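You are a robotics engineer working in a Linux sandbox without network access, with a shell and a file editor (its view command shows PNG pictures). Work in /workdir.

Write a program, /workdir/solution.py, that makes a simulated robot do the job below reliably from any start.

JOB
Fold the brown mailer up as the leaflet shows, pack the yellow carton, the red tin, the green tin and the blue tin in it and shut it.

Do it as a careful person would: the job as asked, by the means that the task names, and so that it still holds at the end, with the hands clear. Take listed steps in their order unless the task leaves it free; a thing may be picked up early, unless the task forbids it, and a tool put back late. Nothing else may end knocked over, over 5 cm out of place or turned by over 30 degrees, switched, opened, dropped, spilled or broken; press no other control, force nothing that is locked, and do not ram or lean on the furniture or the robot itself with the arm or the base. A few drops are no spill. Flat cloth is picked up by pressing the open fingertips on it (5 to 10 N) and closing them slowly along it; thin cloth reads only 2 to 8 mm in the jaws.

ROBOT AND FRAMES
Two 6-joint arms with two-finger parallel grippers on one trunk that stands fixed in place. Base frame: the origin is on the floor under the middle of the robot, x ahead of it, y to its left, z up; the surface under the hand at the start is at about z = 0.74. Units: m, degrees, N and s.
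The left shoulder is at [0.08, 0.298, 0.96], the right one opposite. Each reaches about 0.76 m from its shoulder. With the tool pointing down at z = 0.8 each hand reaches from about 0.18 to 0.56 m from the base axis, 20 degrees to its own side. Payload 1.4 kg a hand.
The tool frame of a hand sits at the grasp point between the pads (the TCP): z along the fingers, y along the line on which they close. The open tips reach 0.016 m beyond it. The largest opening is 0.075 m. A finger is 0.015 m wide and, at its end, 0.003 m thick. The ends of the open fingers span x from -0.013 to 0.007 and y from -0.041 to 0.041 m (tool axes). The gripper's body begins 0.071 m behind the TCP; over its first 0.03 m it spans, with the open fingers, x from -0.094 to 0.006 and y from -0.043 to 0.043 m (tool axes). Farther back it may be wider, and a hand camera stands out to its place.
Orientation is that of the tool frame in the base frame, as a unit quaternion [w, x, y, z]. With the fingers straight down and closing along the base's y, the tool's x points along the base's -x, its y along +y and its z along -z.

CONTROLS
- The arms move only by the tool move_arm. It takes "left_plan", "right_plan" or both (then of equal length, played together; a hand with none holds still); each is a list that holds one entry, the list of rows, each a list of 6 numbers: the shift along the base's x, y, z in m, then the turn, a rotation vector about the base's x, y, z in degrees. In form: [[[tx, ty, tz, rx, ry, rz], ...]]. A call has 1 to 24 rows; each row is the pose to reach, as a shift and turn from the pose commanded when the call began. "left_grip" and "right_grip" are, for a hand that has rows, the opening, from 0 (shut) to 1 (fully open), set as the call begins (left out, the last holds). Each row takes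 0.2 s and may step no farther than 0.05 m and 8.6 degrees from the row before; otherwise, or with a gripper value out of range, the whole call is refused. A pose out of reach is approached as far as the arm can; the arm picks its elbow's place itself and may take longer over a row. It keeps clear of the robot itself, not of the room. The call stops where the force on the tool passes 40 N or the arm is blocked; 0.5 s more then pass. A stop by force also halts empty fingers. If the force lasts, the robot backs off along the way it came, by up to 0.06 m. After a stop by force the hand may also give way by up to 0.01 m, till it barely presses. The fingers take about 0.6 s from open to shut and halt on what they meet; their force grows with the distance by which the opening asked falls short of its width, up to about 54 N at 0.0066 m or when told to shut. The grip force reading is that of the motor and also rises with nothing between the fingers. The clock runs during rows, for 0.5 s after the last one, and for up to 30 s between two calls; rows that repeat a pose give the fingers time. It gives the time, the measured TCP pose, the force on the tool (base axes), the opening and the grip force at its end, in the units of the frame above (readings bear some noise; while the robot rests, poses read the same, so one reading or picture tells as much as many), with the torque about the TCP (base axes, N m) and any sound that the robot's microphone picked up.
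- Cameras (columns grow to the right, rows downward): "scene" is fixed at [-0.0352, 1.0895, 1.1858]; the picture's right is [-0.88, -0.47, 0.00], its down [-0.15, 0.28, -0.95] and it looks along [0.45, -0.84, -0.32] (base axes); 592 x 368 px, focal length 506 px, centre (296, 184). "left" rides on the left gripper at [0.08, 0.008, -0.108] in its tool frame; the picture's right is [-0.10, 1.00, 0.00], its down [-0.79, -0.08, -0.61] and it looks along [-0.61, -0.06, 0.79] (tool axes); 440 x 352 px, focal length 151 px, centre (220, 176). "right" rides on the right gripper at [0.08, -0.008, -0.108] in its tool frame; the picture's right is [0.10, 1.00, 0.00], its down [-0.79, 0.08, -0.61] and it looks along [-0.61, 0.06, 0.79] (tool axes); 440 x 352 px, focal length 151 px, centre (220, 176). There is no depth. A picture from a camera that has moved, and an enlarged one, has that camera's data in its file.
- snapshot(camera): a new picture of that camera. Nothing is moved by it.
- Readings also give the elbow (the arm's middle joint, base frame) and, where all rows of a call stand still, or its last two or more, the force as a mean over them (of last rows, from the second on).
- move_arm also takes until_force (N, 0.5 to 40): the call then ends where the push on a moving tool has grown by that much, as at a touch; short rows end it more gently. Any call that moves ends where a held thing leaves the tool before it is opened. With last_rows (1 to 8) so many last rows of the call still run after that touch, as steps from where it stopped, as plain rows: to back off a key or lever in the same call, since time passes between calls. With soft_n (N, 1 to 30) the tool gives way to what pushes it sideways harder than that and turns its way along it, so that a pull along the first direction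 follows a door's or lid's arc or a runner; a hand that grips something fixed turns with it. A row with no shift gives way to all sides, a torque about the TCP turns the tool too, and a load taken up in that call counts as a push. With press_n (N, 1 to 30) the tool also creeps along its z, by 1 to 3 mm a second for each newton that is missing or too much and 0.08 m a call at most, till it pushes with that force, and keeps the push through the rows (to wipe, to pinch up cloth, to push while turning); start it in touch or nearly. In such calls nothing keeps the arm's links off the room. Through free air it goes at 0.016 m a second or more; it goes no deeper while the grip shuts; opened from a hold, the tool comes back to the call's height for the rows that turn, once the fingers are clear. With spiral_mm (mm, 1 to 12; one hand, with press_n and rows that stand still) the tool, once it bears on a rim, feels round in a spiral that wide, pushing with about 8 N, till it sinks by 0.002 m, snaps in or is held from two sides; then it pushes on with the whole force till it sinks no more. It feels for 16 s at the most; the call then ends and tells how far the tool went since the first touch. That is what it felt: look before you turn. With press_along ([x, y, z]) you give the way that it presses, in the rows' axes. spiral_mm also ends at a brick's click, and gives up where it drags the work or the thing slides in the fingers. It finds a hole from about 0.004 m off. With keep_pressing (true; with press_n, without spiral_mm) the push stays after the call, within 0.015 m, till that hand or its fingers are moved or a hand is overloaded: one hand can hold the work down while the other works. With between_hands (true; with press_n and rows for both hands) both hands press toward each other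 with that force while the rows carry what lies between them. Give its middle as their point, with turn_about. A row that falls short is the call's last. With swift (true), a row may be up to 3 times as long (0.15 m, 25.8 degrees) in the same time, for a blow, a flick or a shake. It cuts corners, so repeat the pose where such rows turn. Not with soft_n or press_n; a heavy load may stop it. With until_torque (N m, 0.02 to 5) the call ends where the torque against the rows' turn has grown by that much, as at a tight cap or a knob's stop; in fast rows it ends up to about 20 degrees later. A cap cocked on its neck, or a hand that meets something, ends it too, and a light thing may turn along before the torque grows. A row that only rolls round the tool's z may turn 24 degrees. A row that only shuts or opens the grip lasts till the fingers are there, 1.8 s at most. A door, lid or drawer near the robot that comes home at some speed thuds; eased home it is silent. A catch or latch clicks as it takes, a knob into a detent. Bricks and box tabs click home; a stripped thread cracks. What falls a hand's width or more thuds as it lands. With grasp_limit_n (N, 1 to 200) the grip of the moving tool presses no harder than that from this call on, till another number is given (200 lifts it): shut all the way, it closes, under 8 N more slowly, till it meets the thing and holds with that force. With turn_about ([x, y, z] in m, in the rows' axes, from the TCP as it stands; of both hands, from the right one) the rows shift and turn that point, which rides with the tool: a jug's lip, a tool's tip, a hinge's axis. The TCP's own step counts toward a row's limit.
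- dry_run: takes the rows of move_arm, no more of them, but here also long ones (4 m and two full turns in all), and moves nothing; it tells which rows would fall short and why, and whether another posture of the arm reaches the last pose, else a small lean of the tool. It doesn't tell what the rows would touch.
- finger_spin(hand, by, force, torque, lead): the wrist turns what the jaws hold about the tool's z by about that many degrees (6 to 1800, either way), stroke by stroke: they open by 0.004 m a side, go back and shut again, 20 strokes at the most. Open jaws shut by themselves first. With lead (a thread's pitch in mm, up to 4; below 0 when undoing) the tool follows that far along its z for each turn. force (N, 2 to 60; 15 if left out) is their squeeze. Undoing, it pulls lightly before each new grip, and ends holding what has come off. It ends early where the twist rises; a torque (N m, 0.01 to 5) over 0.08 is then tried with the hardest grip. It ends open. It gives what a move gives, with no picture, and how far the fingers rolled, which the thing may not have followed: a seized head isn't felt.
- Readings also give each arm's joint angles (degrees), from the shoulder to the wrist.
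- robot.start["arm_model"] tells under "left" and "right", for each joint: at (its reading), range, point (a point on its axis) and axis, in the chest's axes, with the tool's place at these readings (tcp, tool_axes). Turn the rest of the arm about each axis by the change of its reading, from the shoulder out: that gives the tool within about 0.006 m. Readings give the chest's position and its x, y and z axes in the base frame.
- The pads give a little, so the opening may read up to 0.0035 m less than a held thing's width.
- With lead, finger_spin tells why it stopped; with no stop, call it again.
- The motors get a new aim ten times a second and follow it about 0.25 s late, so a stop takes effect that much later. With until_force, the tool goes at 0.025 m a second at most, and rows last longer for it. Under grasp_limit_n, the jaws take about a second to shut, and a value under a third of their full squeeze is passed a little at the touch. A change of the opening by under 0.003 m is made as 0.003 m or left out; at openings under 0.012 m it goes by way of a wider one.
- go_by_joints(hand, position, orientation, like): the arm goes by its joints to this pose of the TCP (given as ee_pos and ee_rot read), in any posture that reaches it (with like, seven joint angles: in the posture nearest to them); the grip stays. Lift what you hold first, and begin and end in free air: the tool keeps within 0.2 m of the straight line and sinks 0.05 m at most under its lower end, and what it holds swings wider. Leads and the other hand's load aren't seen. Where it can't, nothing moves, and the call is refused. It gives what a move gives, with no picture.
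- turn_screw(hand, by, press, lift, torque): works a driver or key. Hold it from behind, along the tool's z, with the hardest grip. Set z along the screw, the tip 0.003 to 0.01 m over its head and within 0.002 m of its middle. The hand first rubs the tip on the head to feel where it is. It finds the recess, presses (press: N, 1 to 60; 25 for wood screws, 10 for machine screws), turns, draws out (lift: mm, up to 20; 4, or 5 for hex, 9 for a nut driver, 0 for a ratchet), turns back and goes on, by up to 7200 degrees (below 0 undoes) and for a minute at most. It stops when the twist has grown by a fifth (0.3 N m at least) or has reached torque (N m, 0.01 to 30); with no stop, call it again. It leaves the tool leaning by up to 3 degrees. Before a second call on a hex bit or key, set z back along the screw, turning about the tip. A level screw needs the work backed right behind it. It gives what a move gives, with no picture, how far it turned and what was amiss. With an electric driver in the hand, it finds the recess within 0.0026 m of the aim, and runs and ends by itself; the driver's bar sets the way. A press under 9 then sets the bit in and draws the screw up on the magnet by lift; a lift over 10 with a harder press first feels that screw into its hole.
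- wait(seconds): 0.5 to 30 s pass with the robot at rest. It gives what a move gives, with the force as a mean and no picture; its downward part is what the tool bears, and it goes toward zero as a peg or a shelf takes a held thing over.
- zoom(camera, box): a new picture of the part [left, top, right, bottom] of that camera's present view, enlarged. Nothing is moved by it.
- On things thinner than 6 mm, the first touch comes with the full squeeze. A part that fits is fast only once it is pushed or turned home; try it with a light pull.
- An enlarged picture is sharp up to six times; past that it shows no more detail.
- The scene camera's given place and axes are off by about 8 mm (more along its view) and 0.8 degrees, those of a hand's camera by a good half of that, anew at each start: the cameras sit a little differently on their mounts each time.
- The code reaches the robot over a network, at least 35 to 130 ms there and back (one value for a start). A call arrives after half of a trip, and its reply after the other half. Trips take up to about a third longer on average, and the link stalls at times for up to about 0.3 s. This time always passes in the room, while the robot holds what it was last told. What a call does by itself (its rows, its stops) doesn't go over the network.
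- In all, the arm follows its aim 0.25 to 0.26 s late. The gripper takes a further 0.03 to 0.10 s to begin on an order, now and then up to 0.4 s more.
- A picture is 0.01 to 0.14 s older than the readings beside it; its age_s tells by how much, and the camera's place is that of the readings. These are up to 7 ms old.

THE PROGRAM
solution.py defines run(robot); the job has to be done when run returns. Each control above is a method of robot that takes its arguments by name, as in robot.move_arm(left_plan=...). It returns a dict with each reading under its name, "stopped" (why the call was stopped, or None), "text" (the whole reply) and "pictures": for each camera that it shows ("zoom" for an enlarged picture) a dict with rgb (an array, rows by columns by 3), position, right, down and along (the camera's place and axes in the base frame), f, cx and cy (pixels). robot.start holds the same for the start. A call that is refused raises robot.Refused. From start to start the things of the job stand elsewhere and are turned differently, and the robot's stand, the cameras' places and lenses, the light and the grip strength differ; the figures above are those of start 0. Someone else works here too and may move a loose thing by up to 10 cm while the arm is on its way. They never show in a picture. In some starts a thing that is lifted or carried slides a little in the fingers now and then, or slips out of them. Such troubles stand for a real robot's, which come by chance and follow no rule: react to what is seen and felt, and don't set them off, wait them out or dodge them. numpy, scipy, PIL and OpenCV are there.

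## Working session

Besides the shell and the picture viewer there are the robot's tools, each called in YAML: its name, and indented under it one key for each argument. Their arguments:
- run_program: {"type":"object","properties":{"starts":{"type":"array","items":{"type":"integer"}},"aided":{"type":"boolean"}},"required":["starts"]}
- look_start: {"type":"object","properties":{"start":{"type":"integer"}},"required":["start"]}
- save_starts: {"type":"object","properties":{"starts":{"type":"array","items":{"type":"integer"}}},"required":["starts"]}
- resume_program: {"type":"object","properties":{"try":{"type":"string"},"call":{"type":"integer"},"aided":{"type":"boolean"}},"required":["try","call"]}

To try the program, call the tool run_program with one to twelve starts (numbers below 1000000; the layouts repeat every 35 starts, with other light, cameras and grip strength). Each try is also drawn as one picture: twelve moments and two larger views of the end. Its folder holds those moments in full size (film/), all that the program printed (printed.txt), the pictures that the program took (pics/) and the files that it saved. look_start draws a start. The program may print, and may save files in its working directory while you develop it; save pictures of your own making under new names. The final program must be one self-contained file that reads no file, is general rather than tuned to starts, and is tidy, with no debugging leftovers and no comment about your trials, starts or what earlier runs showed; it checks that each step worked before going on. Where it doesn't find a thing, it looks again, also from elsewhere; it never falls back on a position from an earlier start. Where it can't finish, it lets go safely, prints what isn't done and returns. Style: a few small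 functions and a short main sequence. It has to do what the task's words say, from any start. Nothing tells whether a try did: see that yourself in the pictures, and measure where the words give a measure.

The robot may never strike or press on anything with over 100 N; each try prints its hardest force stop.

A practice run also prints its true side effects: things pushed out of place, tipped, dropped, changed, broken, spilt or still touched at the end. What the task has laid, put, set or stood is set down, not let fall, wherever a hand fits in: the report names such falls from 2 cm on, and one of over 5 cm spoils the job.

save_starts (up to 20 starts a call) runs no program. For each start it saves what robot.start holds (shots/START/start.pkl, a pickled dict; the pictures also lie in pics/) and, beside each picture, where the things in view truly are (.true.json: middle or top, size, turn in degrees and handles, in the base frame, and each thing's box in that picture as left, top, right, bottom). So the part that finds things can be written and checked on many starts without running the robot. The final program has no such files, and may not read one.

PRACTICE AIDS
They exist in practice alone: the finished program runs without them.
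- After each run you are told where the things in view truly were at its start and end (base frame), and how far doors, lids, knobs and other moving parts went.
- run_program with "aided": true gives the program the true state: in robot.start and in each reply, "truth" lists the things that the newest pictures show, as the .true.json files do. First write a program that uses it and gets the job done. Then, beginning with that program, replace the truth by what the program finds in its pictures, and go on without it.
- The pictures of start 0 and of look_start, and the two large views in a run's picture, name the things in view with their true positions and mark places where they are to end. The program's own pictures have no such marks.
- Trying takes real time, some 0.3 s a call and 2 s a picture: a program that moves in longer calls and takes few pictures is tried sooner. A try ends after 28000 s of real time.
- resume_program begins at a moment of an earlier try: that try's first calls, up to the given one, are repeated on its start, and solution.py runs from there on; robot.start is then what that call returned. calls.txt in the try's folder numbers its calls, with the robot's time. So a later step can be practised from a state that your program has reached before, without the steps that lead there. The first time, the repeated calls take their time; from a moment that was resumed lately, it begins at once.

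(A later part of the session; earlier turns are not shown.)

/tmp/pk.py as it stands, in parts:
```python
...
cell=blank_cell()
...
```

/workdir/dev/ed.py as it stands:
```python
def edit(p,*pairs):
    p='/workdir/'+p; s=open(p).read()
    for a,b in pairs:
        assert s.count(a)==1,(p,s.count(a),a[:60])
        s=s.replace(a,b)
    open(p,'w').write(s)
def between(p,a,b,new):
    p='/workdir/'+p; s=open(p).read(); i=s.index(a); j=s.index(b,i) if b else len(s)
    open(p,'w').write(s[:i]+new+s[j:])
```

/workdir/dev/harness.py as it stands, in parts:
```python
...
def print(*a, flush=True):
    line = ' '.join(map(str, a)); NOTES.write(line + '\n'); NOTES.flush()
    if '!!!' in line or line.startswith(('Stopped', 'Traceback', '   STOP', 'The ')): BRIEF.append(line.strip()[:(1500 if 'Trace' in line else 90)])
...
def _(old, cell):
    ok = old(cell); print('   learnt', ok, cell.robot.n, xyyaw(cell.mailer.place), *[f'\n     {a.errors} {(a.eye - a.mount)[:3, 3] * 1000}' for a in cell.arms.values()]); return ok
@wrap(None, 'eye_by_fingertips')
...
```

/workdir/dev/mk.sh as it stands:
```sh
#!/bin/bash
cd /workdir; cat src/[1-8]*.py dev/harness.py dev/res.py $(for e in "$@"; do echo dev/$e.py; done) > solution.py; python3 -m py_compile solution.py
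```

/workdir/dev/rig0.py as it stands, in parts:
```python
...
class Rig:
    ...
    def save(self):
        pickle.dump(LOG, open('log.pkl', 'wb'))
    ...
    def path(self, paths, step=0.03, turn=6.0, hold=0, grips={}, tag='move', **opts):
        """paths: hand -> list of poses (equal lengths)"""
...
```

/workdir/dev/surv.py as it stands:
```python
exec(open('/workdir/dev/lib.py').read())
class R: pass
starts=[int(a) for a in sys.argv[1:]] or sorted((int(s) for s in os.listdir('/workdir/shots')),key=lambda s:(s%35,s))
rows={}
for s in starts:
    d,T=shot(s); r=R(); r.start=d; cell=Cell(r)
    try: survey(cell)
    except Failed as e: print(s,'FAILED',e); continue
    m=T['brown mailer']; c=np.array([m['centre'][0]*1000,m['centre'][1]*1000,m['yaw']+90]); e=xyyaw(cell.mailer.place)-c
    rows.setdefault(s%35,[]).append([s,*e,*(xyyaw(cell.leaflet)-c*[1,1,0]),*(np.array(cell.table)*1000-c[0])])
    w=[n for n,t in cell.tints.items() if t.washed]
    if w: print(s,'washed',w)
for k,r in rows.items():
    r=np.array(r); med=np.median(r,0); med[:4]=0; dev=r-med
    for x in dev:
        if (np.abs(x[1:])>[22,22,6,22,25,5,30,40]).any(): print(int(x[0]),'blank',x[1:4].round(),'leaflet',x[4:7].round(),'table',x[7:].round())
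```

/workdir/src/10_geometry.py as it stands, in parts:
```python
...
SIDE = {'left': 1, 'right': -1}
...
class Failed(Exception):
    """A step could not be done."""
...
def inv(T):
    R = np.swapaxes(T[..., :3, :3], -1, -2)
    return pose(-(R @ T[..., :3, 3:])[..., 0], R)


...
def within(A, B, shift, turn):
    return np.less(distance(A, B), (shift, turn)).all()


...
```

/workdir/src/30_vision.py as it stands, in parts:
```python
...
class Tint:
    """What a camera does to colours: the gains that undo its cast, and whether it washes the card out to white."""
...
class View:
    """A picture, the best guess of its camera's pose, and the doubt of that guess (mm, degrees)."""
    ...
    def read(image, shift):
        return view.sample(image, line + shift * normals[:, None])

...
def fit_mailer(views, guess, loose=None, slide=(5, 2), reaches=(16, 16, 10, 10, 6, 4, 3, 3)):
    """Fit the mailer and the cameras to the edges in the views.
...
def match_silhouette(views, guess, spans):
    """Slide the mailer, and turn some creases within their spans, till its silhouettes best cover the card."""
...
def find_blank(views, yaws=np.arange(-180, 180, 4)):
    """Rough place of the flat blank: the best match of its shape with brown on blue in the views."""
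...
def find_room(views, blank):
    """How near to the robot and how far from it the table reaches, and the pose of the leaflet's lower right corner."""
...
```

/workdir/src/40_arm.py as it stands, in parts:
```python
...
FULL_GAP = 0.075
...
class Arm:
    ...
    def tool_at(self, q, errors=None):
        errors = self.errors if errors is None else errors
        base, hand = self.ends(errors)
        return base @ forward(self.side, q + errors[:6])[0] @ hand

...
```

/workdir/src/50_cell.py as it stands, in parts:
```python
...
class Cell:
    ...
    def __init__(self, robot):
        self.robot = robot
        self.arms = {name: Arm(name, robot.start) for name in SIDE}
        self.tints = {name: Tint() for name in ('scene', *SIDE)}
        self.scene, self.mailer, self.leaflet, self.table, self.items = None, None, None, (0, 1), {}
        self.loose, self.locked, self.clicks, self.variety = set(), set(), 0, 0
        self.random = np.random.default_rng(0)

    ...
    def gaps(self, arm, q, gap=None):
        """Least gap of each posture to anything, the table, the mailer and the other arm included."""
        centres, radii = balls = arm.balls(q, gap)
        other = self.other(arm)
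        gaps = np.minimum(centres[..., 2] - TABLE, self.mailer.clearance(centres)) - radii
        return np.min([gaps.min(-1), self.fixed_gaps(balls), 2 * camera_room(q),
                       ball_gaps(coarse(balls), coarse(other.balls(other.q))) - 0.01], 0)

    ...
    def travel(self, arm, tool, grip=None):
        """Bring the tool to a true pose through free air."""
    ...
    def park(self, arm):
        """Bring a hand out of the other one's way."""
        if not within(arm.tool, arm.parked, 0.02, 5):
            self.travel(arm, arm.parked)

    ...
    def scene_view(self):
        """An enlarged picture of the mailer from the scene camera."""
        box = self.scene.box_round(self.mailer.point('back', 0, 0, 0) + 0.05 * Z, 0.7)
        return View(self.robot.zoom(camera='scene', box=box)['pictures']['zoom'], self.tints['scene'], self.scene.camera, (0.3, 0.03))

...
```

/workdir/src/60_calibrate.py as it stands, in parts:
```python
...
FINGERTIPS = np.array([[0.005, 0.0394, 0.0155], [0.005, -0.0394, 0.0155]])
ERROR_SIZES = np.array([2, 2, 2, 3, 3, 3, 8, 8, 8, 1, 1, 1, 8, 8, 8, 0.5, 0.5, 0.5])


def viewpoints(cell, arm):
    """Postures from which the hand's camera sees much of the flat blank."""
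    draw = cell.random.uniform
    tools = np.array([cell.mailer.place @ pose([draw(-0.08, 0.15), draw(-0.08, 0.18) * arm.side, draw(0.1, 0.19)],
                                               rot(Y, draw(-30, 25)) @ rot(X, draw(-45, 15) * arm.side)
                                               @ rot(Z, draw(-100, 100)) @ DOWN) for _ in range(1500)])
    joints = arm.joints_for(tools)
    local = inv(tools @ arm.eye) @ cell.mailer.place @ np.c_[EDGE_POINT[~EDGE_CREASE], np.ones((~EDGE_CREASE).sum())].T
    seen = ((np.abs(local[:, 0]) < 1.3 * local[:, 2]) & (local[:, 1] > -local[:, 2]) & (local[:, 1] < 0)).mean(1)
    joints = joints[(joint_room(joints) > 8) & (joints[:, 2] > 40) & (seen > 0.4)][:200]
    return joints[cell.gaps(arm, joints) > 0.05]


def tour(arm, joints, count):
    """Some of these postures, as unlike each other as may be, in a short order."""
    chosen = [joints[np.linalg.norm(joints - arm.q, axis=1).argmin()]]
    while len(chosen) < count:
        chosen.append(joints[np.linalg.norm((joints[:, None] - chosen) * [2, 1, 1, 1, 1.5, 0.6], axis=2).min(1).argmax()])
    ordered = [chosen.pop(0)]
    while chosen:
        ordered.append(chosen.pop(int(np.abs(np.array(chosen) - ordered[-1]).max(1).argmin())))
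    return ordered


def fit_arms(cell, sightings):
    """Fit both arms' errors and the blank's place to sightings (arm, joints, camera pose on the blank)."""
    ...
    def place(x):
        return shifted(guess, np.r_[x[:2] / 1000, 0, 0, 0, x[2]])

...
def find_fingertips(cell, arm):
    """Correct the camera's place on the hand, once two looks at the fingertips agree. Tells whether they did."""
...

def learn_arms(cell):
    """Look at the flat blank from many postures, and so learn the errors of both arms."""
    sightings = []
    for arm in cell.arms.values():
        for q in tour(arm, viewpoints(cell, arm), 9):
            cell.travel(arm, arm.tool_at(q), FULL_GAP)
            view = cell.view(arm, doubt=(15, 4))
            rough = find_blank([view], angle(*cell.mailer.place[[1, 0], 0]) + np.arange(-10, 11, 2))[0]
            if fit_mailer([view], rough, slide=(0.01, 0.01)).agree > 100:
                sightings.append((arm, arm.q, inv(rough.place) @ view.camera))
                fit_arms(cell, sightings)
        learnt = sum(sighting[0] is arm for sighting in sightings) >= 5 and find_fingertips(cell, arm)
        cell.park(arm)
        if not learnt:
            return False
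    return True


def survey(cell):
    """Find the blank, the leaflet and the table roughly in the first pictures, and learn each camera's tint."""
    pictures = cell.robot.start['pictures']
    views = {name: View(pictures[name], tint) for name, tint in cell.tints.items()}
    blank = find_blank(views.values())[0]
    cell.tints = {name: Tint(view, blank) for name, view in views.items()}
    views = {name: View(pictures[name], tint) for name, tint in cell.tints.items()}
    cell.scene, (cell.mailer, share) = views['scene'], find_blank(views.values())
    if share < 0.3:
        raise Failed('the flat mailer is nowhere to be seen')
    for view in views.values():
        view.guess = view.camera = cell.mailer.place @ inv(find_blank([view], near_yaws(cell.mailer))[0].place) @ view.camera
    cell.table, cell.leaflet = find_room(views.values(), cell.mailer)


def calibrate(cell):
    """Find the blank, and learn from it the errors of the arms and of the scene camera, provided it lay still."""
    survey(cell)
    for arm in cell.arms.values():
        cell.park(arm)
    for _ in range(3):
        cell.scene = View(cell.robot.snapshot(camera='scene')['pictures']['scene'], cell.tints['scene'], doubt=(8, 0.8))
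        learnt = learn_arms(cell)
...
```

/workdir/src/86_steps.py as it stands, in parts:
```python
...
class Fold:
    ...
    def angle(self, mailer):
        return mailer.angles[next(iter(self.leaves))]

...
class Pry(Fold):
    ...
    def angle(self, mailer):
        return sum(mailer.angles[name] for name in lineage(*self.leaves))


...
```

```bash
cd /workdir && python3 - <<'E'
exec(open('dev/ed.py').read())
between('src/60_calibrate.py','def learn_arms(',None,'''def learn_arms(cell):
    """Look at the flat blank from many postures, and so learn the errors of both arms. Returns the views, or none if that failed."""
    sightings, views = [], []
    for arm in cell.arms.values():
        for q in tour(arm, viewpoints(cell, arm), 9):
            cell.travel(arm, arm.tool_at(q), FULL_GAP)
            view = cell.view(arm, doubt=(15, 4))
            rough = find_blank([view], angle(*cell.mailer.place[[1, 0], 0]) + np.arange(-10, 11, 2))[0]
            if fit_mailer([view], rough, slide=(0.01, 0.01)).agree > 100:
                sightings.append((arm, arm.q, inv(rough.place) @ view.camera))
                views.append(view)
                fit_arms(cell, sightings)
        learnt = sum(sighting[0] is arm for sighting in sightings) >= 5 and find_fingertips(cell, arm)
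        cell.park(arm)
        if not learnt:
            return []
    for view, (*_, camera) in zip(views, sightings):
        view.camera = cell.mailer.place @ camera
    return views


def survey(cell, pictures):
    """Find the blank, the table and the leaflet roughly in a picture of each camera, and learn the cameras' tints."""
    views = {name: View(picture, Tint()) for name, picture in pictures.items()}
    blank = find_blank(views.values())[0]
    cell.tints = {name: Tint(view, blank) for name, view in views.items()}
    views = [View(picture, cell.tints[name], doubt=(8, 0.8) if name == 'scene' else (15, 4)) for name, picture in pictures.items()]
    blank, share = find_blank(views)
    if share < 0.3:
        raise Failed('the flat mailer is nowhere to be seen')
    cell.mailer = fit_mailer(views, blank, slide=(10, 3), reaches=WIDE_REACHES)
    cell.table, cell.leaflet = find_room(views, cell.mailer)


def calibrate(cell):
    """Find the blank, and learn from it the errors of the arms and of the scene camera, provided it lay still."""
    survey(cell, {name: cell.robot.start['pictures'][name] for name in ('scene', *SIDE)})
    for arm in cell.arms.values():
        cell.park(arm)
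    for _ in range(4):
        cell.scene = View(cell.robot.snapshot(camera='scene')['pictures']['scene'], cell.tints['scene'], doubt=(8, 0.8))
        views = learn_arms(cell)
        fit_mailer([cell.scene], cell.mailer, slide=(0.01, 0.01), reaches=WIDE_REACHES)
        now = [cell.scene_view()]
        if views and within(fit_mailer(now, match_silhouette(now, cell.mailer, {})).place, cell.mailer.place, 0.006, 2):
            cell.table, cell.leaflet = find_room(views + [cell.scene] * 3, cell.mailer)
            return
        cell.mailer = find_blank([cell.view(arm) for arm in cell.arms.values()])[0]
    raise Failed('the hands could not be found in their own pictures')
''')
edit('src/60_calibrate.py',("0.5, 0.5, 0.5])\n","0.5, 0.5, 0.5])\nWIDE_REACHES = (25, 25, 16, 8, 8, 6, 4, 3, 3)\n"),
("    return joints[cell.gaps(arm, joints) > 0.05]\n","    return joints[cell.gaps(arm, joints) > 0.05]\n"),
("""    chosen = [joints[np.linalg.norm(joints - arm.q""","""    if not len(joints):
        raise Failed(f'the {arm.name} hand has no room to look at the mailer')
    chosen = [joints[np.linalg.norm(joints - arm.q"""))
edit('src/50_cell.py',("        self.tints = {name: Tint() for name in ('scene', *SIDE)}\n        self.scene, self.mailer, self.leaflet, self.table, self.items = None, None, None, (0, 1), {}",
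 "        self.tints, self.scene = {}, None\n        self.mailer, self.leaflet, self.table, self.items = None, None, (0, 1), {}"))
edit('dev/smoke.py',("    survey(cell)\n","    survey(cell, cell.robot.start['pictures'])\n"))
edit('dev/surv.py',("survey(cell)","survey(cell,d['pictures'])"))
edit('dev/harness.py',("print('   learnt', ok,","print('   learnt', len(ok),"))
E
python3 dev/surv.py; grep -A3 "learnt" runs/091_start39/notes.txt | cut -c1-150 | head; grep "eye" runs/091_start39/notes.txt
```

```text
105 washed ['right']
145 washed ['right']
7 washed ['left']
155 washed ['scene']
41 blank [-4.  3.  1.] leaflet [-22.  49.  -2.] table [ -5. -10.]
   learnt False 48 [434.9 -16.5 -32.6] 
     [-0.   0.2  0.4 -3.2 -0.   0.5  0.  -0.   0.5  0.4 -0.3  0.   6.1  0.5 -1.6  0.5 -0.3 -0. ] [0. 0. 0.] 
     [0. 0. 0. 0. 0. 0. 0. 0. 0. 0. 0. 0. 0. 0. 0. 0. 0. 0.] [0. 0. 0.]
   eye left 73 None
--
   learnt True 109 [434.1 -19.1 -32.8] 
     [-0.   0.   0.2 -2.9 -0.4  0.5 -0.8 -1.9  0.4  0.8 -0.5  0.   6.3  0.2 -0.4  0.5 -0.3 -0. ] [ 5.7 -0.2 -1.5] 
     [-0.5  0.4  0.4 -2.5 -0.6 -3.8  0.8  1.9  0.7 -0.2 -0.4 -0.1  2.   2.1  2.3 -0.5 -0.1 -0.1] [0.6 2.2 5.3]
== 110 calibrated leaflet [685.  137.5   0. ] table [260. 925.]  (real 136, waited 86)
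   eye left 24 None
   eye left 27 None
   eye left 30 None
   eye left 33 None
   eye left 36 None
   eye left 38 None
   eye left 40 None
   eye left 42 None
   eye left 44 None
   eye left 47 [ 5.7 -0.2 -1.6]
   eye left 73 None
   eye left 76 [ 5.7 -0.2 -1.5]
   eye left 78 None
   eye left 81 [ 5.7 -0.2 -1.5]
   eye right 104 [0.6 2.2 5.3]
   eye right 107 [0.6 2.1 5.3]
```

```bash
cd /workdir && python3 - <<'E'
exec(open('/workdir/dev/lib.py').read())
fs=sorted(glob.glob('/workdir/runs/091_start39/pics/0[2-4]*zoom*.png'))[:12]; print([os.path.basename(f) for f in fs])
ims=[np.array(Image.open(f).convert('RGB').resize((220,176))) for f in fs]
Image.fromarray(np.vstack([np.hstack(ims[:6]),np.hstack(ims[6:12])])).save('/tmp/a.png')
E
awk '/^== .*move yellow carton/{c++} c>=1' runs/091_start39/notes.txt | tail -32 | sed 's/  (real.*//' | cut -c1-200
```

```text
['031_zoom.png', '033_zoom.png', '034_zoom.png', '036_zoom.png', '037_zoom.png', '040_zoom.png', '041_zoom.png', '043_zoom.png', '044_zoom.png', '046_zoom.png', '049_zoom.png']
== 944 move yellow carton [ 378.6 -519.7   -0.5] -> [ 379.7 -123.4   -2.6]
   plan right 12 8 [ 0.4 -0.  -0.9] [ 0.4 -0.2 -0.9]
   [949] located yellow carton [ 380.6 -519.9   -0. ] err [ 7.6 -3.9] z 0.751 tilt 0
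   [967] located yellow carton [ 377.7 -122.2   -3.9] err [ 8.7 -2.2] z 0.754 tilt 0
== 967 move red tin [527.8 415.1   6.3] -> [411.4 -41.8  -2.6]
   plan left 12 12 [ 0.7  0.1 -0.7] [ 0.7 -0.  -0.7]
   [973] located red tin [536.2 416.6  -2.5] err [17.2 -0.4] z 0.750 tilt 0
   [991] located red tin [408.  -39.9  -4.6] err [11.  -0.9] z 0.753 tilt 0
== 991 move green tin [529.9 293.4  -1.3] -> [365.8  -9.7  -2.6]
   plan left 12 5 [ 0.2 -0.  -1. ] [ 0.2  0.1 -1. ]
   [996] located green tin [536.  292.    0.3] err [13. -2.] z 0.750 tilt 0
   [1016] located green tin [370.3 -10.2  -6.2] err [11.3 -2.2] z 0.753 tilt 0
== 1016 move blue tin [ 379.9 -640.2   -3.1] -> [363.2 -68.6  -2.6]
   plan right 12 4 [ 0.2 -0.  -1. ] [ 0.2 -0.  -1. ]
   [1021] located blue tin [ 382.2 -638.3    3. ] err [ 7.2 -3.3] z 0.750 tilt 0
   REACH 1030 right hand out of reach, approached as far as the arm can: row 16 (row 16: the arm can't take that pose from this posture; short by 0.031 m and 4.0 degrees) travel<move_item<pack
   REACH 1031 right hand out of reach, approached as far as the arm can: row 15 (row 15: joint 4 at its end (1 is at the shoulder); short by 0.012 m and 5.0 degrees) travel<move_item<pack
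   REACH 1032 right hand out of reach, approached as far as the arm can: row 1 (row 1: joint 4 at its end (1 is at the shoulder); short by 0.01 m and 6.0 degrees) travel<move_item<pack
   !!! back_off 1032 Failed('the right hand finds no free way')
   REACH 1033 right hand out of reach, approached as far as the arm can: row 21 (row 21: joint 2 at its end (1 is at the shoulder); short by 0.013 m and 0.0 degrees) lower<back_off<move_item
   REACH 1034 right hand out of reach, approached as far as the arm can: row 1 (row 1: joint 2 at its end (1 is at the shoulder); short by 0.005 m and 0.0 degrees) lower<back_off<move_item
   !!! lower failed 1034 [  -0.5   -1.  -295.2]
   REACH 1037 right hand out of reach, approached as far as the arm can: row 5 (row 5: the arm would meet the robot's body; short by 0.008 m and 5.0 degrees) travel<park<locate
   REACH 1038 right hand out of reach, approached as far as the arm can: row 1 (row 1: the arm would meet the robot's body; short by 0.008 m and 6.0 degrees) travel<park<locate
   REACH 1039 right hand out of reach, approached as far as the arm can: row 1 (row 1: the arm would meet the robot's body; short by 0.007 m and 6.0 degrees) travel<park<locate
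Stopped, as the right hand finds no free way. Not done: packing it, shutting it.
   !!! back_off 1039 Failed('the right hand finds no free way')
   REACH 1040 right hand out of reach, approached as far as the arm can: row 1 (row 1: the arm would meet the robot's body; short by 0.007 m and 6.0 degrees) travel<park<let_be
   REACH 1041 right hand out of reach, approached as far as the arm can: row 1 (row 1: the arm would meet the robot's body; short by 0.008 m and 6.0 degrees) travel<park<let_be
   REACH 1042 right hand out of reach, approached as far as the arm can: row 1 (row 1: the arm would meet the robot's body; short by 0.008 m and 6.0 degrees) travel<park<let_be
The hands could not be brought clear.
== end 1042 real 1341 waited 1022 cpu 149Traceback (most recent call last):
  File "<stdin>", line 4, in <module>
    return _nx.concatenate(arrs, 0, dtype=dtype, casting=casting)
           ~~~~~~~~~~~~~~~^^^^^^^^^^^^^^^^^^^^^^^^^^^^^^^^^^^^^^^
ValueError: all the input array dimensions except for the concatenation axis must match exactly, but along dimension 1, the array at index 0 has size 1320 and the array at index 1 has size 1100
```

View /tmp/a.png

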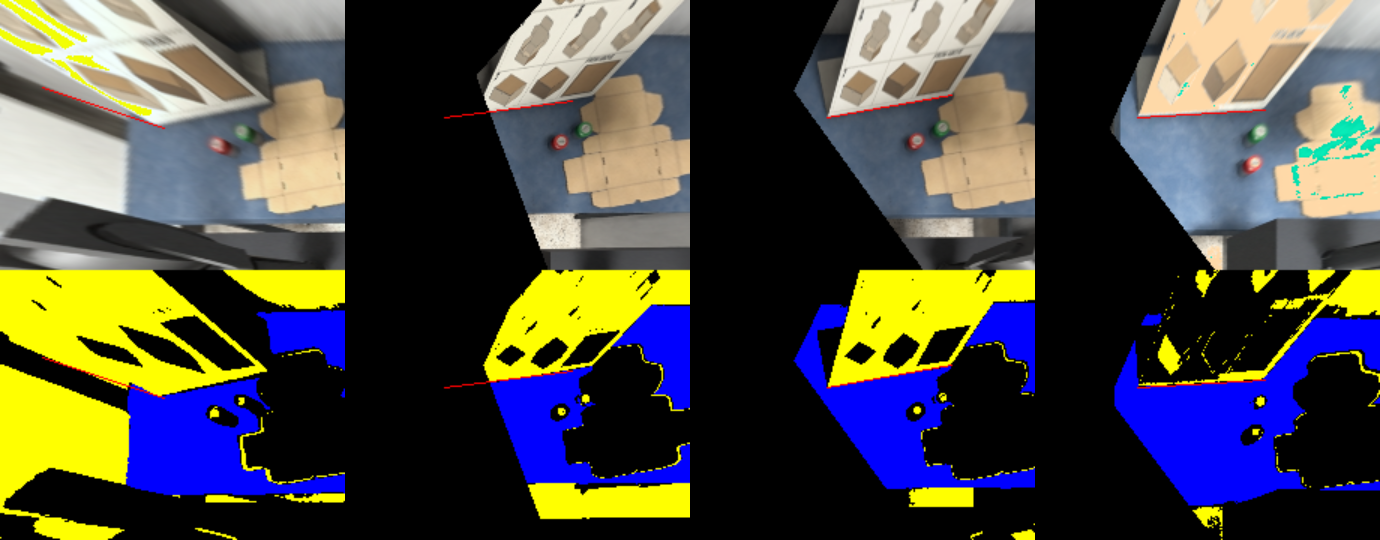

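```bash
cd /workdir && ls && wc -l src/*.py && cat src/85_closing.py src/86_steps.py src/88_main.py
```

```text
__pycache__
dev
pics
runs
shots
solution.py
src
src_old
start0
   185 src/10_geometry.py
   123 src/20_mailer.py
   299 src/30_vision.py
   131 src/40_arm.py
   227 src/50_cell.py
   158 src/60_calibrate.py
   269 src/70_strokes.py
   213 src/75_goods.py
   264 src/80_folding.py
    83 src/85_closing.py
   139 src/86_steps.py
   151 src/88_main.py
  2242 total


# ---------------------------------------------------------------- shutting

def astride(R, point, toward, gap):
    """The pose with the tip of one pad at a point, and the other pad a gap away on this side of it."""
    return pose(point - R @ (TIP - np.sign(R[:, 1] @ toward) * gap / 2 * Y), R)


def wing_ways(cell, arm, bend=154, radius=0.037):
    """Ways to push a wing round with one finger, and to squeeze it toward the lid, which the other finger backs."""
    mailer, name = cell.mailer, arm.name + ' wing'
    rest, back = mailer.angles[name], -mailer.way('lid', Z)
    bends = np.r_[rest - 14, np.linspace(rest, 90, 4), 110, 128, 144, bend]
    shapes = [mailer.folded({name: max(a, rest)}) for a in bends]
    points = [mailer.folded({name: a}).point(name, -0.02, radius, -CARD / 2 - 0.003 * (a < 70)) for a in bends]
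    gaps = [0.05 if a <= 90 else (mailer.point('lid', 0, 0, -CARD / 2) - point) @ back + max(130 - a, 0) / 4000 for a, point in zip(bends, points)]
    ways = []
    for lean, toward, spin, cost in choices(near(65, 10, 2, 0.7), near(90, 8, 2, 1.5), {90: 0, -90: 0}):
        R = mailer.place[:3, :3] @ leaning(lean, arm.side * toward, spin)
        ways.append((cost, [astride(R, point, back, gap) for point, gap in zip(points, gaps)]))
    return rank(cell, arm, ways, shapes, gaps, [name, 'lid'], count=3, depth=0.075)


def squeeze_flap(cell, stroke, back):
    """Play a stroke that ends in a squeeze, stay there while the crease sets, and go some poses back."""
    approach(cell, stroke)
    arm, steps = stroke.arm, list(zip(stroke.tools, stroke.gaps))
    for tool, gap in steps[1:] + steps[-1:]:
        cell.shove(arm, [tool], 0.6, grip=gap, pace=0.005, rest=1)
    cell.robot.wait(seconds=8)
    for tool, gap in steps[::-1][1:back + 1]:
        cell.follow(arm, [tool], grip=gap)
    let_go(cell, arm, -0.04 * arm.tool[:3, 2])


def wedge(mailer, steps):
    """The shapes with lid and tuck as they are and then at these angles, the front fingertip's places, and the ways to the rear one."""
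    lid, tuck = mailer.angles['lid'], mailer.angles['tuck']
    steps = [(lid, tuck), (lid, tuck), (max(lid, 18), tuck + 8)] + [(max(a, lid), b) for a, b in steps]
    shapes = [mailer.folded({'lid': a, 'tuck': b}) for a, b in steps]
    on_tuck, on_lid = (np.array([shape.point(name, 0, out, -CARD / 2) for shape in shapes]) for name, out in (('tuck', 0.04), ('lid', 0.085)))
    chords = on_lid - on_tuck
    chords[:2] = chords[2] + 0.004 * unit(chords[2])
    return shapes, on_tuck, chords


def rank_wedge(cell, arm, shapes, on_tuck, chords, alongs, leans, depth):
    crease, gaps, ways = cell.mailer.way('lid', Y), np.linalg.norm(chords, axis=1), []
    for along, lean, spin, cost in choices(alongs, leans, {1: 0, -1: 0}):
        path = []
        for point, across, gap in zip(on_tuck, unit(chords), gaps):
            z = rot(across, -arm.side * lean) @ np.cross(crease, across)
            path.append(astride(axes(z, np.cross(spin * across, z)), point + arm.side * along * crease, across, gap))
        ways.append((cost, [moved(path[0], 0.02 * unit(np.cross(chords[0], crease)))] + path[1:]))
    return rank(cell, arm, ways, shapes, gaps, ['lid', 'tuck', 'front', arm.name + ' wing'], count=3, depth=depth)


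def crimp_ways(cell, arm):
    """Ways to take lid and tuck between the jaws and to squeeze them together, so that the tuck stays square by itself."""
    steps = [(20, 88), (20, 105), (16, 122), (12, 137), (8, 150)]
    return rank_wedge(cell, arm, *wedge(cell.mailer, steps), near(0.05, 0.012, 1, 1), near(60, 6, 4, 0.5), 0.075)


def shut_ways(cell, arm):
    """Ways to take lid and tuck between the jaws, to squeeze the tuck in, and to bring the lid down with the rear finger."""
    steps = [(20, 108), (40, 108), (60, 108), (71, 106), (73, 100), (77, 97), (84, 93), (89, 90)]
    shapes, on_tuck, chords = wedge(cell.mailer, steps)
    loose = [gap * cell.mailer.way('base', [cosd(slope), 0, sind(slope)]) for gap, slope in ((0.05, 16), (0.052, 0), (0.056, -6), (0.056, -8))]
    on_tuck[-4:], chords[-4:] = on_tuck[-4:] + chords[-4:] - loose, loose
    return rank_wedge(cell, arm, shapes, on_tuck, chords, near(0, 0.02, 2, 1), near(0, 12, 3, 1), 0.02)


def shut_lid(cell, stroke):
    approach(cell, stroke)
    arm, tools = stroke.arm, stroke.tools
    for tool, gap in zip(tools[1:], stroke.gaps[1:]):
        cell.shove(arm, [tool], 0.6, grip=gap, pace=0.005, rest=1)
    rear = np.sign(tools[-1][:3, 1] @ cell.mailer.way('base', X)) * Y
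    arm.lead, arm.push, arm.push_at = arm.lead / 2, -10 * Z, TIP + arm.gap / 2 * rear
    cell.follow(arm, tools[-1:], rest=2)
    cell.robot.wait(seconds=15)
    let_go(cell, arm, 0.06 * Z)


# ---------------------------------------------------------------- the steps of the leaflet

class Fold:
    """One step: the hands and strokes that can do it, the other hand's hold, and the crease angles that it leaves.

    It has worked where the first of these creases stands within the span. A step that serves another is due whenever that one is.
    """

    def __init__(self, what, hands, ways, play, hold, leaves, span, serves=None):
        self.what, self.hands, self.ways, self.play, self.hold = what, hands, ways, play, hold
        self.leaves, self.span, self.serves = leaves, span, serves

    def angle(self, mailer):
        return mailer.angles[next(iter(self.leaves))]

    def stands(self, cell):
        return self.span[0] <= self.angle(cell.mailer) <= self.span[1]

    def due(self, cell):
        return self.serves.due(cell) if self.serves else not self.stands(cell)

    def plan(self, cell):
        """The best stroke with its hold, and their score; None where there is no way."""
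        strokes, plans = [stroke for name in self.hands for stroke in self.ways(cell, cell.arms[name])], []
        for stroke in sorted(strokes, key=lambda stroke: -stroke.score):
            if self.hold is None:
                return stroke.score, stroke, None
            if not plans or stroke.score + 6 > max(plan[0] for plan in plans):
                plans += [(stroke.score + hold.score, stroke, hold)
                          for hold in self.hold.ways(cell, cell.other(stroke.arm), stroke.shapes, stroke.balls())]
        return max(plans, key=lambda plan: plan[0], default=None)

    def do(self, cell, stroke, hold):
        """Play the stroke, clear the hands away, and look at what came of it. Tells whether it has worked."""
        busy, played = (hold or stroke).arm, False
        cell.park(cell.other(busy))
        try:
            if hold:
                self.hold.take(cell, hold)
                busy = stroke.arm
            self.play(cell, stroke)
            played = True
        except Failed:
            withdraw(cell, busy)
        if hold and busy is stroke.arm:
            self.hold.leave(cell, hold.arm)
        was, leaves = cell.mailer.angles, {name: a for name, a in self.leaves.items() if name not in cell.locked}
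        spans = {name: (was[name] - 12, was[name] + 40) for name in HINGES if name in cell.loose and 'wing' in name}
        spans |= {name: (min(a, was[name]) - 12, max(a, was[name]) + 12) for name, a in leaves.items()}
        cell.mailer = cell.mailer.folded(leaves if played else {})
        cell.inspect(spans)
        return played and self.stands(cell)


class Pry(Fold):
    """A step that only has to get a panel's edge off the table, by whichever crease."""

    def __init__(self, name, width, alongs, roll, force, rest, least):
        super().__init__('pry up the ' + name, SIDE, partial(pry_ways, name=name, width=width, alongs=alongs, best=roll),
                         partial(pry_up, force=force), None, {name: rest}, (least, 360))

    def angle(self, mailer):
        return sum(mailer.angles[name] for name in lineage(*self.leaves))


class Raise(Fold):
    """A step that has to leave a side half up, and its upper part bent over."""

    def __init__(self, side):
        super().__init__(f'raise the {side} side', [side], side_raise_ways, raise_side,
                         Press((0, -0.02, 0.02), SIDE[side] * np.array([-0.03, -0.06, 0])), side_angles(side, 50, 50, 24), (35, 100))

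    def angle(self, mailer):
        outer, top, inner = (mailer.angles[name] for name in self.leaves)
        return min(outer, top + inner - 10)


class Latch(Fold):
    """A step that rolls a side over till its tabs are heard to click, which fixes its ears and the end walls too."""

    def __init__(self, side, hold):
        leaves = dict.fromkeys([side + part for part in (' outer', ' top', ' inner', ' front ear', ' back ear')] + ['front', 'back'], 90)
        super().__init__(f'roll over the {side} side', [side], side_roll_ways, roll_side, hold, leaves, (80, 100))

    def due(self, cell):
        return not cell.locked.issuperset(self.leaves)

    def do(self, cell, stroke, hold):
        if not super().do(cell, stroke, hold) or cell.clicks < 2:
            return False
        cell.mailer, cell.clicks = cell.mailer.folded(self.leaves), 0
        cell.locked |= set(self.leaves)
        cell.loose -= cell.locked
        return True


def ear(side, end, far=155, serves=None):
    """An ear has to stand square: farther out it would jam the side wall as that comes up."""
    return Fold(f'turn in the {side} {end} ear', [side], partial(ear_ways, end=end, far=far), partial(sweep, free=2, back=4, lag=0.01),
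                Press((0, -0.02, 0.02), SIDE[side] * np.array([0, -0.03, -0.06])), {f'{side} {end} ear': 90, end: 84}, (62, 120), serves)


def straight_wing(side):
    name = side + ' wing'
    return Fold(f'straighten the {name}', [side], partial(flap_ways, name=name, points={(0.205, 0.127): 0}, far={name: -24}, rest={name: -2}),
                turn_flap, Press((0, -0.02, 0.02), SIDE[side] * np.array([-0.06, -0.03, -0.15])), {name: -2}, (-20, 10))


def wing(side):
    return Fold(f'fold the {side} wing', [side], wing_ways, partial(squeeze_flap, back=4), Pinch(), {side + ' wing': 93}, (84, 112))


END_WALLS = [
    Pry('right wing', 0.0568, near(0.017, 0.012, 1, 2), 42, 21, 17, 9),
    Pry('front', 0.0646, {-0.05: 0, 0.05: 0, -0.075: 2, 0.075: 2}, 50, 27, 26, 10),
    Fold('fold up the front wall', SIDE, front_wall_ways, partial(sweep, free=2, back=5, most=1.3, way=Z, seconds=25),
         Press((0.04, 0.055), (0, -0.04, 0.04)), {'front': 87, 'left front ear': -20, 'right front ear': -20}, (81, 105)),
    Fold('lift the lid', ['right'], lid_lift_ways, partial(sweep, free=3, back=2, way=Z),
         Press((0, -0.015), (0.03, 0.06, 0)), {'back': 50, 'lid': 4, 'right wing': 25}, (36, 105)),
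    Fold('fold up the back wall', ['right'], back_wall_ways, partial(sweep, free=2, back=5, most=1.3, seconds=25),
         Press((0, 0.02, -0.02), (0.19, 0.205)), {'back': 88, 'right wing': 20, 'left wing': 0, 'left back ear': -17, 'right back ear': -17}, (81, 105)),
    straight_wing('right')]
RAISING = {side: Raise(side) for side in SIDE}
SIDE_WALLS = [
    *[Pry(side + ' inner', 0.0643, {0: 0, -0.008: 1}, 42, 24, 18, 7) for side in SIDE],
    *[ear(side, end) for side in SIDE for end in ('back', 'front')], *map(straight_wing, SIDE),
    Fold('draw the end walls upright', ['right'], upright_ways, draw_upright, None, {'front': 88, 'back': 88}, (80, 105), RAISING['left']),
    RAISING['left'], Latch('left', RAISING['left'].hold),
    *[ear('right', end, 148, RAISING['right']) for end in ('back', 'front')],
    RAISING['right'], Latch('right', Pinch())]
FLAPS = [
    Fold('fold the tuck', SIDE, partial(flap_ways, name='tuck', points={(0.278, 0.06): 0, (0.278, 0.04): 1, (0.278, 0.02): 2},
                                        far={'tuck': 105, 'lid': -40}, rest={'tuck': 62, 'lid': 8}), turn_flap,
         Pinch(), {'tuck': 62, 'lid': -3}, (48, 115)),
    Fold('crimp the tuck', SIDE, crimp_ways, partial(squeeze_flap, back=7), None, {'tuck': 90, 'lid': 4}, (78, 115)),
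    wing('left'), wing('right')]
LID = [Fold('shut the lid', SIDE, shut_ways, shut_lid, None, {'lid': 90, 'tuck': 90}, (84, 100))]


# ---------------------------------------------------------------- the job

def places(xs, ys, yaws):
    """Places for the mailer, the best first; the arguments are families of values with costs."""
    return [on_table(x, y, yaw) for x, y, yaw, _ in sorted(choices(xs, ys, yaws), key=lambda mix: mix[-1])]


def next_stop(cell, goal):
    """Where the mailer can slide to on its way to the goal: the goal itself, a place short of the leaflet, or None."""
    def free(start, end):
        room = [cell.room_at(shape.rim()).min() for shape in cell.mailer.at(start).slid(end, 9)]
        return min(room) > min(room[0] - 0.004, 0.012) and room[-1] > 0.012 and cell.borne(end[:3, 3], 0.07)

    here, way = cell.mailer.place, offset(cell.mailer.place, goal)
    shares = sorted(itertools.product((1, 0.6, 0.3, 0), (1, 1.4), (1, 0.5, 0)), key=lambda share: np.abs(np.subtract(share, 1)).sum())
    stops = (shifted(here, way * [x, y, 0, 0, 0, yaw]) for x, y, yaw in shares)
    return next((stop for stop in stops if free(stop, goal) and free(here, stop)), None) if free(goal, goal) else None


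def rehearse(cell, folds, place):
    """How many of these folds could be done in turn with the mailer at this place and the goods out of the way."""
    stage = copy.copy(cell)
    stage.mailer, stage.items, stage.variety = cell.mailer.at(place), {}, 0
    for count, fold in enumerate(folds):
        if fold.due(stage):
            if fold.plan(stage) is None:
                return count
            stage.mailer = stage.mailer.folded(fold.leaves)
    return len(folds)


def choose_place(cell, folds, candidates):
    """The number of the first place at which all of these folds can be done, or else the most of them."""
    counts = {}
    for number, place in enumerate(candidates):
        if next_stop(cell, place) is not None:
            counts[number] = rehearse(cell, folds, place)
            if counts[number] == len(folds) or len(counts) > 8 and any(counts.values()):
                break
    if not any(counts.values()):
        raise Failed(f'there is no room to {folds[0].what}')
    return max(counts, key=counts.get)


def bring(cell, goal):
    """Slide the mailer to a place, with the goods out of its way."""
    for _ in range(6):
        stop = next_stop(cell, goal)
        if stop is not None and clear_away(cell, cell.mailer.slid(stop, 7) + [cell.mailer.at(goal)]):
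            cell.inspect()
        if stop is None or within(cell.mailer.place, goal, 0.012, 3):
            return
        ways, play = (pull_ways, pull) if cell.mailer.angles['left outer'] > 80 else (drag_ways, drag)
        paths = (cell.mailer.slid(blend(cell.mailer.place, stop, share), 7) for share in (1, 0.6, 0.3))
        strokes = next(filter(None, (ways(cell, shapes) for shapes in paths)), None)
        if strokes is None:
            return
        try:
            play(cell, strokes)
            cell.mailer = strokes[0].shapes[-1]
        except Failed:
            back_off(cell)
        cell.inspect()


def attempt(cell, fold, place, plan):
    """Try a fold once, by this plan or else after bringing the mailer to this place. Tells whether it has worked."""
    try:
        if not plan:
            bring(cell, place)
            plan = fold.plan(cell)
        return bool(plan) and fold.do(cell, *plan[1:])
    except Failed:
        back_off(cell)
        cell.inspect()
        return False


def work(cell, folds, candidates):
    """Do these folds in turn, moving the mailer where it leaves no room; after a failure, go over them anew in other ways."""
    number, place, failures, untried = 0, None, [0] * len(folds), [list(candidates) for _ in folds]
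    while number < len(folds):
        fold, cell.variety = folds[number], min(3 * failures[number], 9)
        if fold.due(cell):
            stay = place is not None and within(cell.mailer.place, place, 0.03, 10) and failures[number] not in (4, 6)
            plan = stay and fold.plan(cell)
            if not plan:
                place = untried[number].pop(choose_place(cell, folds[number:], untried[number]))
            if not attempt(cell, fold, place, plan):
                failures[number] += 1
                if failures[number] > 7:
                    raise Failed(f'the hands did not manage to {fold.what}')
                number = -1
        number += 1
    cell.variety = 0


def find_things(cell):
    calibrate(cell)
    locate(cell, GOODS)
    cell.inspect()


def fold_walls(cell):
    work(cell, END_WALLS, places({0.39: 0, 0.41: 1, 0.37: 1, 0.355: 3}, {-0.1: 0, -0.06: 0.6, -0.14: 0.5, -0.18: 2}, {-42: 0, -50: 0.7, -36: 1.2}))
    work(cell, SIDE_WALLS, places({0.39: 0, 0.405: 1.5, 0.375: 1.4, 0.35: 3}, near(-0.07, 0.04, 3, 0.5), {1: 0, 8: 1.5, -7: 2, 16: 4}))


def pack(cell):
    missing = list(GOODS)
    for _ in range(3):
        for name in missing:
            move_item(cell, name, spots_inside(cell, name), partial(inside, cell.mailer))
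        missing = not_packed(cell)
        if not missing:
            cell.items = {}
            return cell.inspect()
        locate(cell, missing)
    raise Failed(f'the {missing[0]} does not stay in the box')


def shut(cell):
    work(cell, FLAPS, [cell.mailer.place] + places(near(0.36, 0.02, 2, 1), near(-0.07, 0.04, 2, 0.5), near(0, 12, 1, 1.5)))
    work(cell, LID, places(near(0.36, 0.02, 2, 1), {-0.03: 0, -0.07: 0.5, -0.11: 2}, {-40: 0, -50: 0.7, -30: 1.2}))


def let_be(cell):
    """Let go of everything, and bring the hands clear as far as may be."""
    try:
        back_off(cell)
        for arm in cell.arms.values():
            cell.park(arm)
    except Failed:
        print('The hands could not be brought clear.')


JOB = {'finding the things': find_things, 'folding the mailer': fold_walls, 'packing it': pack, 'shutting it': shut}


def run(robot):
    cell, left = Cell(robot), list(JOB)
    try:
        for step in JOB.values():
            step(cell)
            left.pop(0)
    except (Failed, robot.Refused) as why:
        print(f'Stopped, as {why}. Not done: {", ".join(left)}.')
        if cell.mailer is not None:
            let_be(cell)
```

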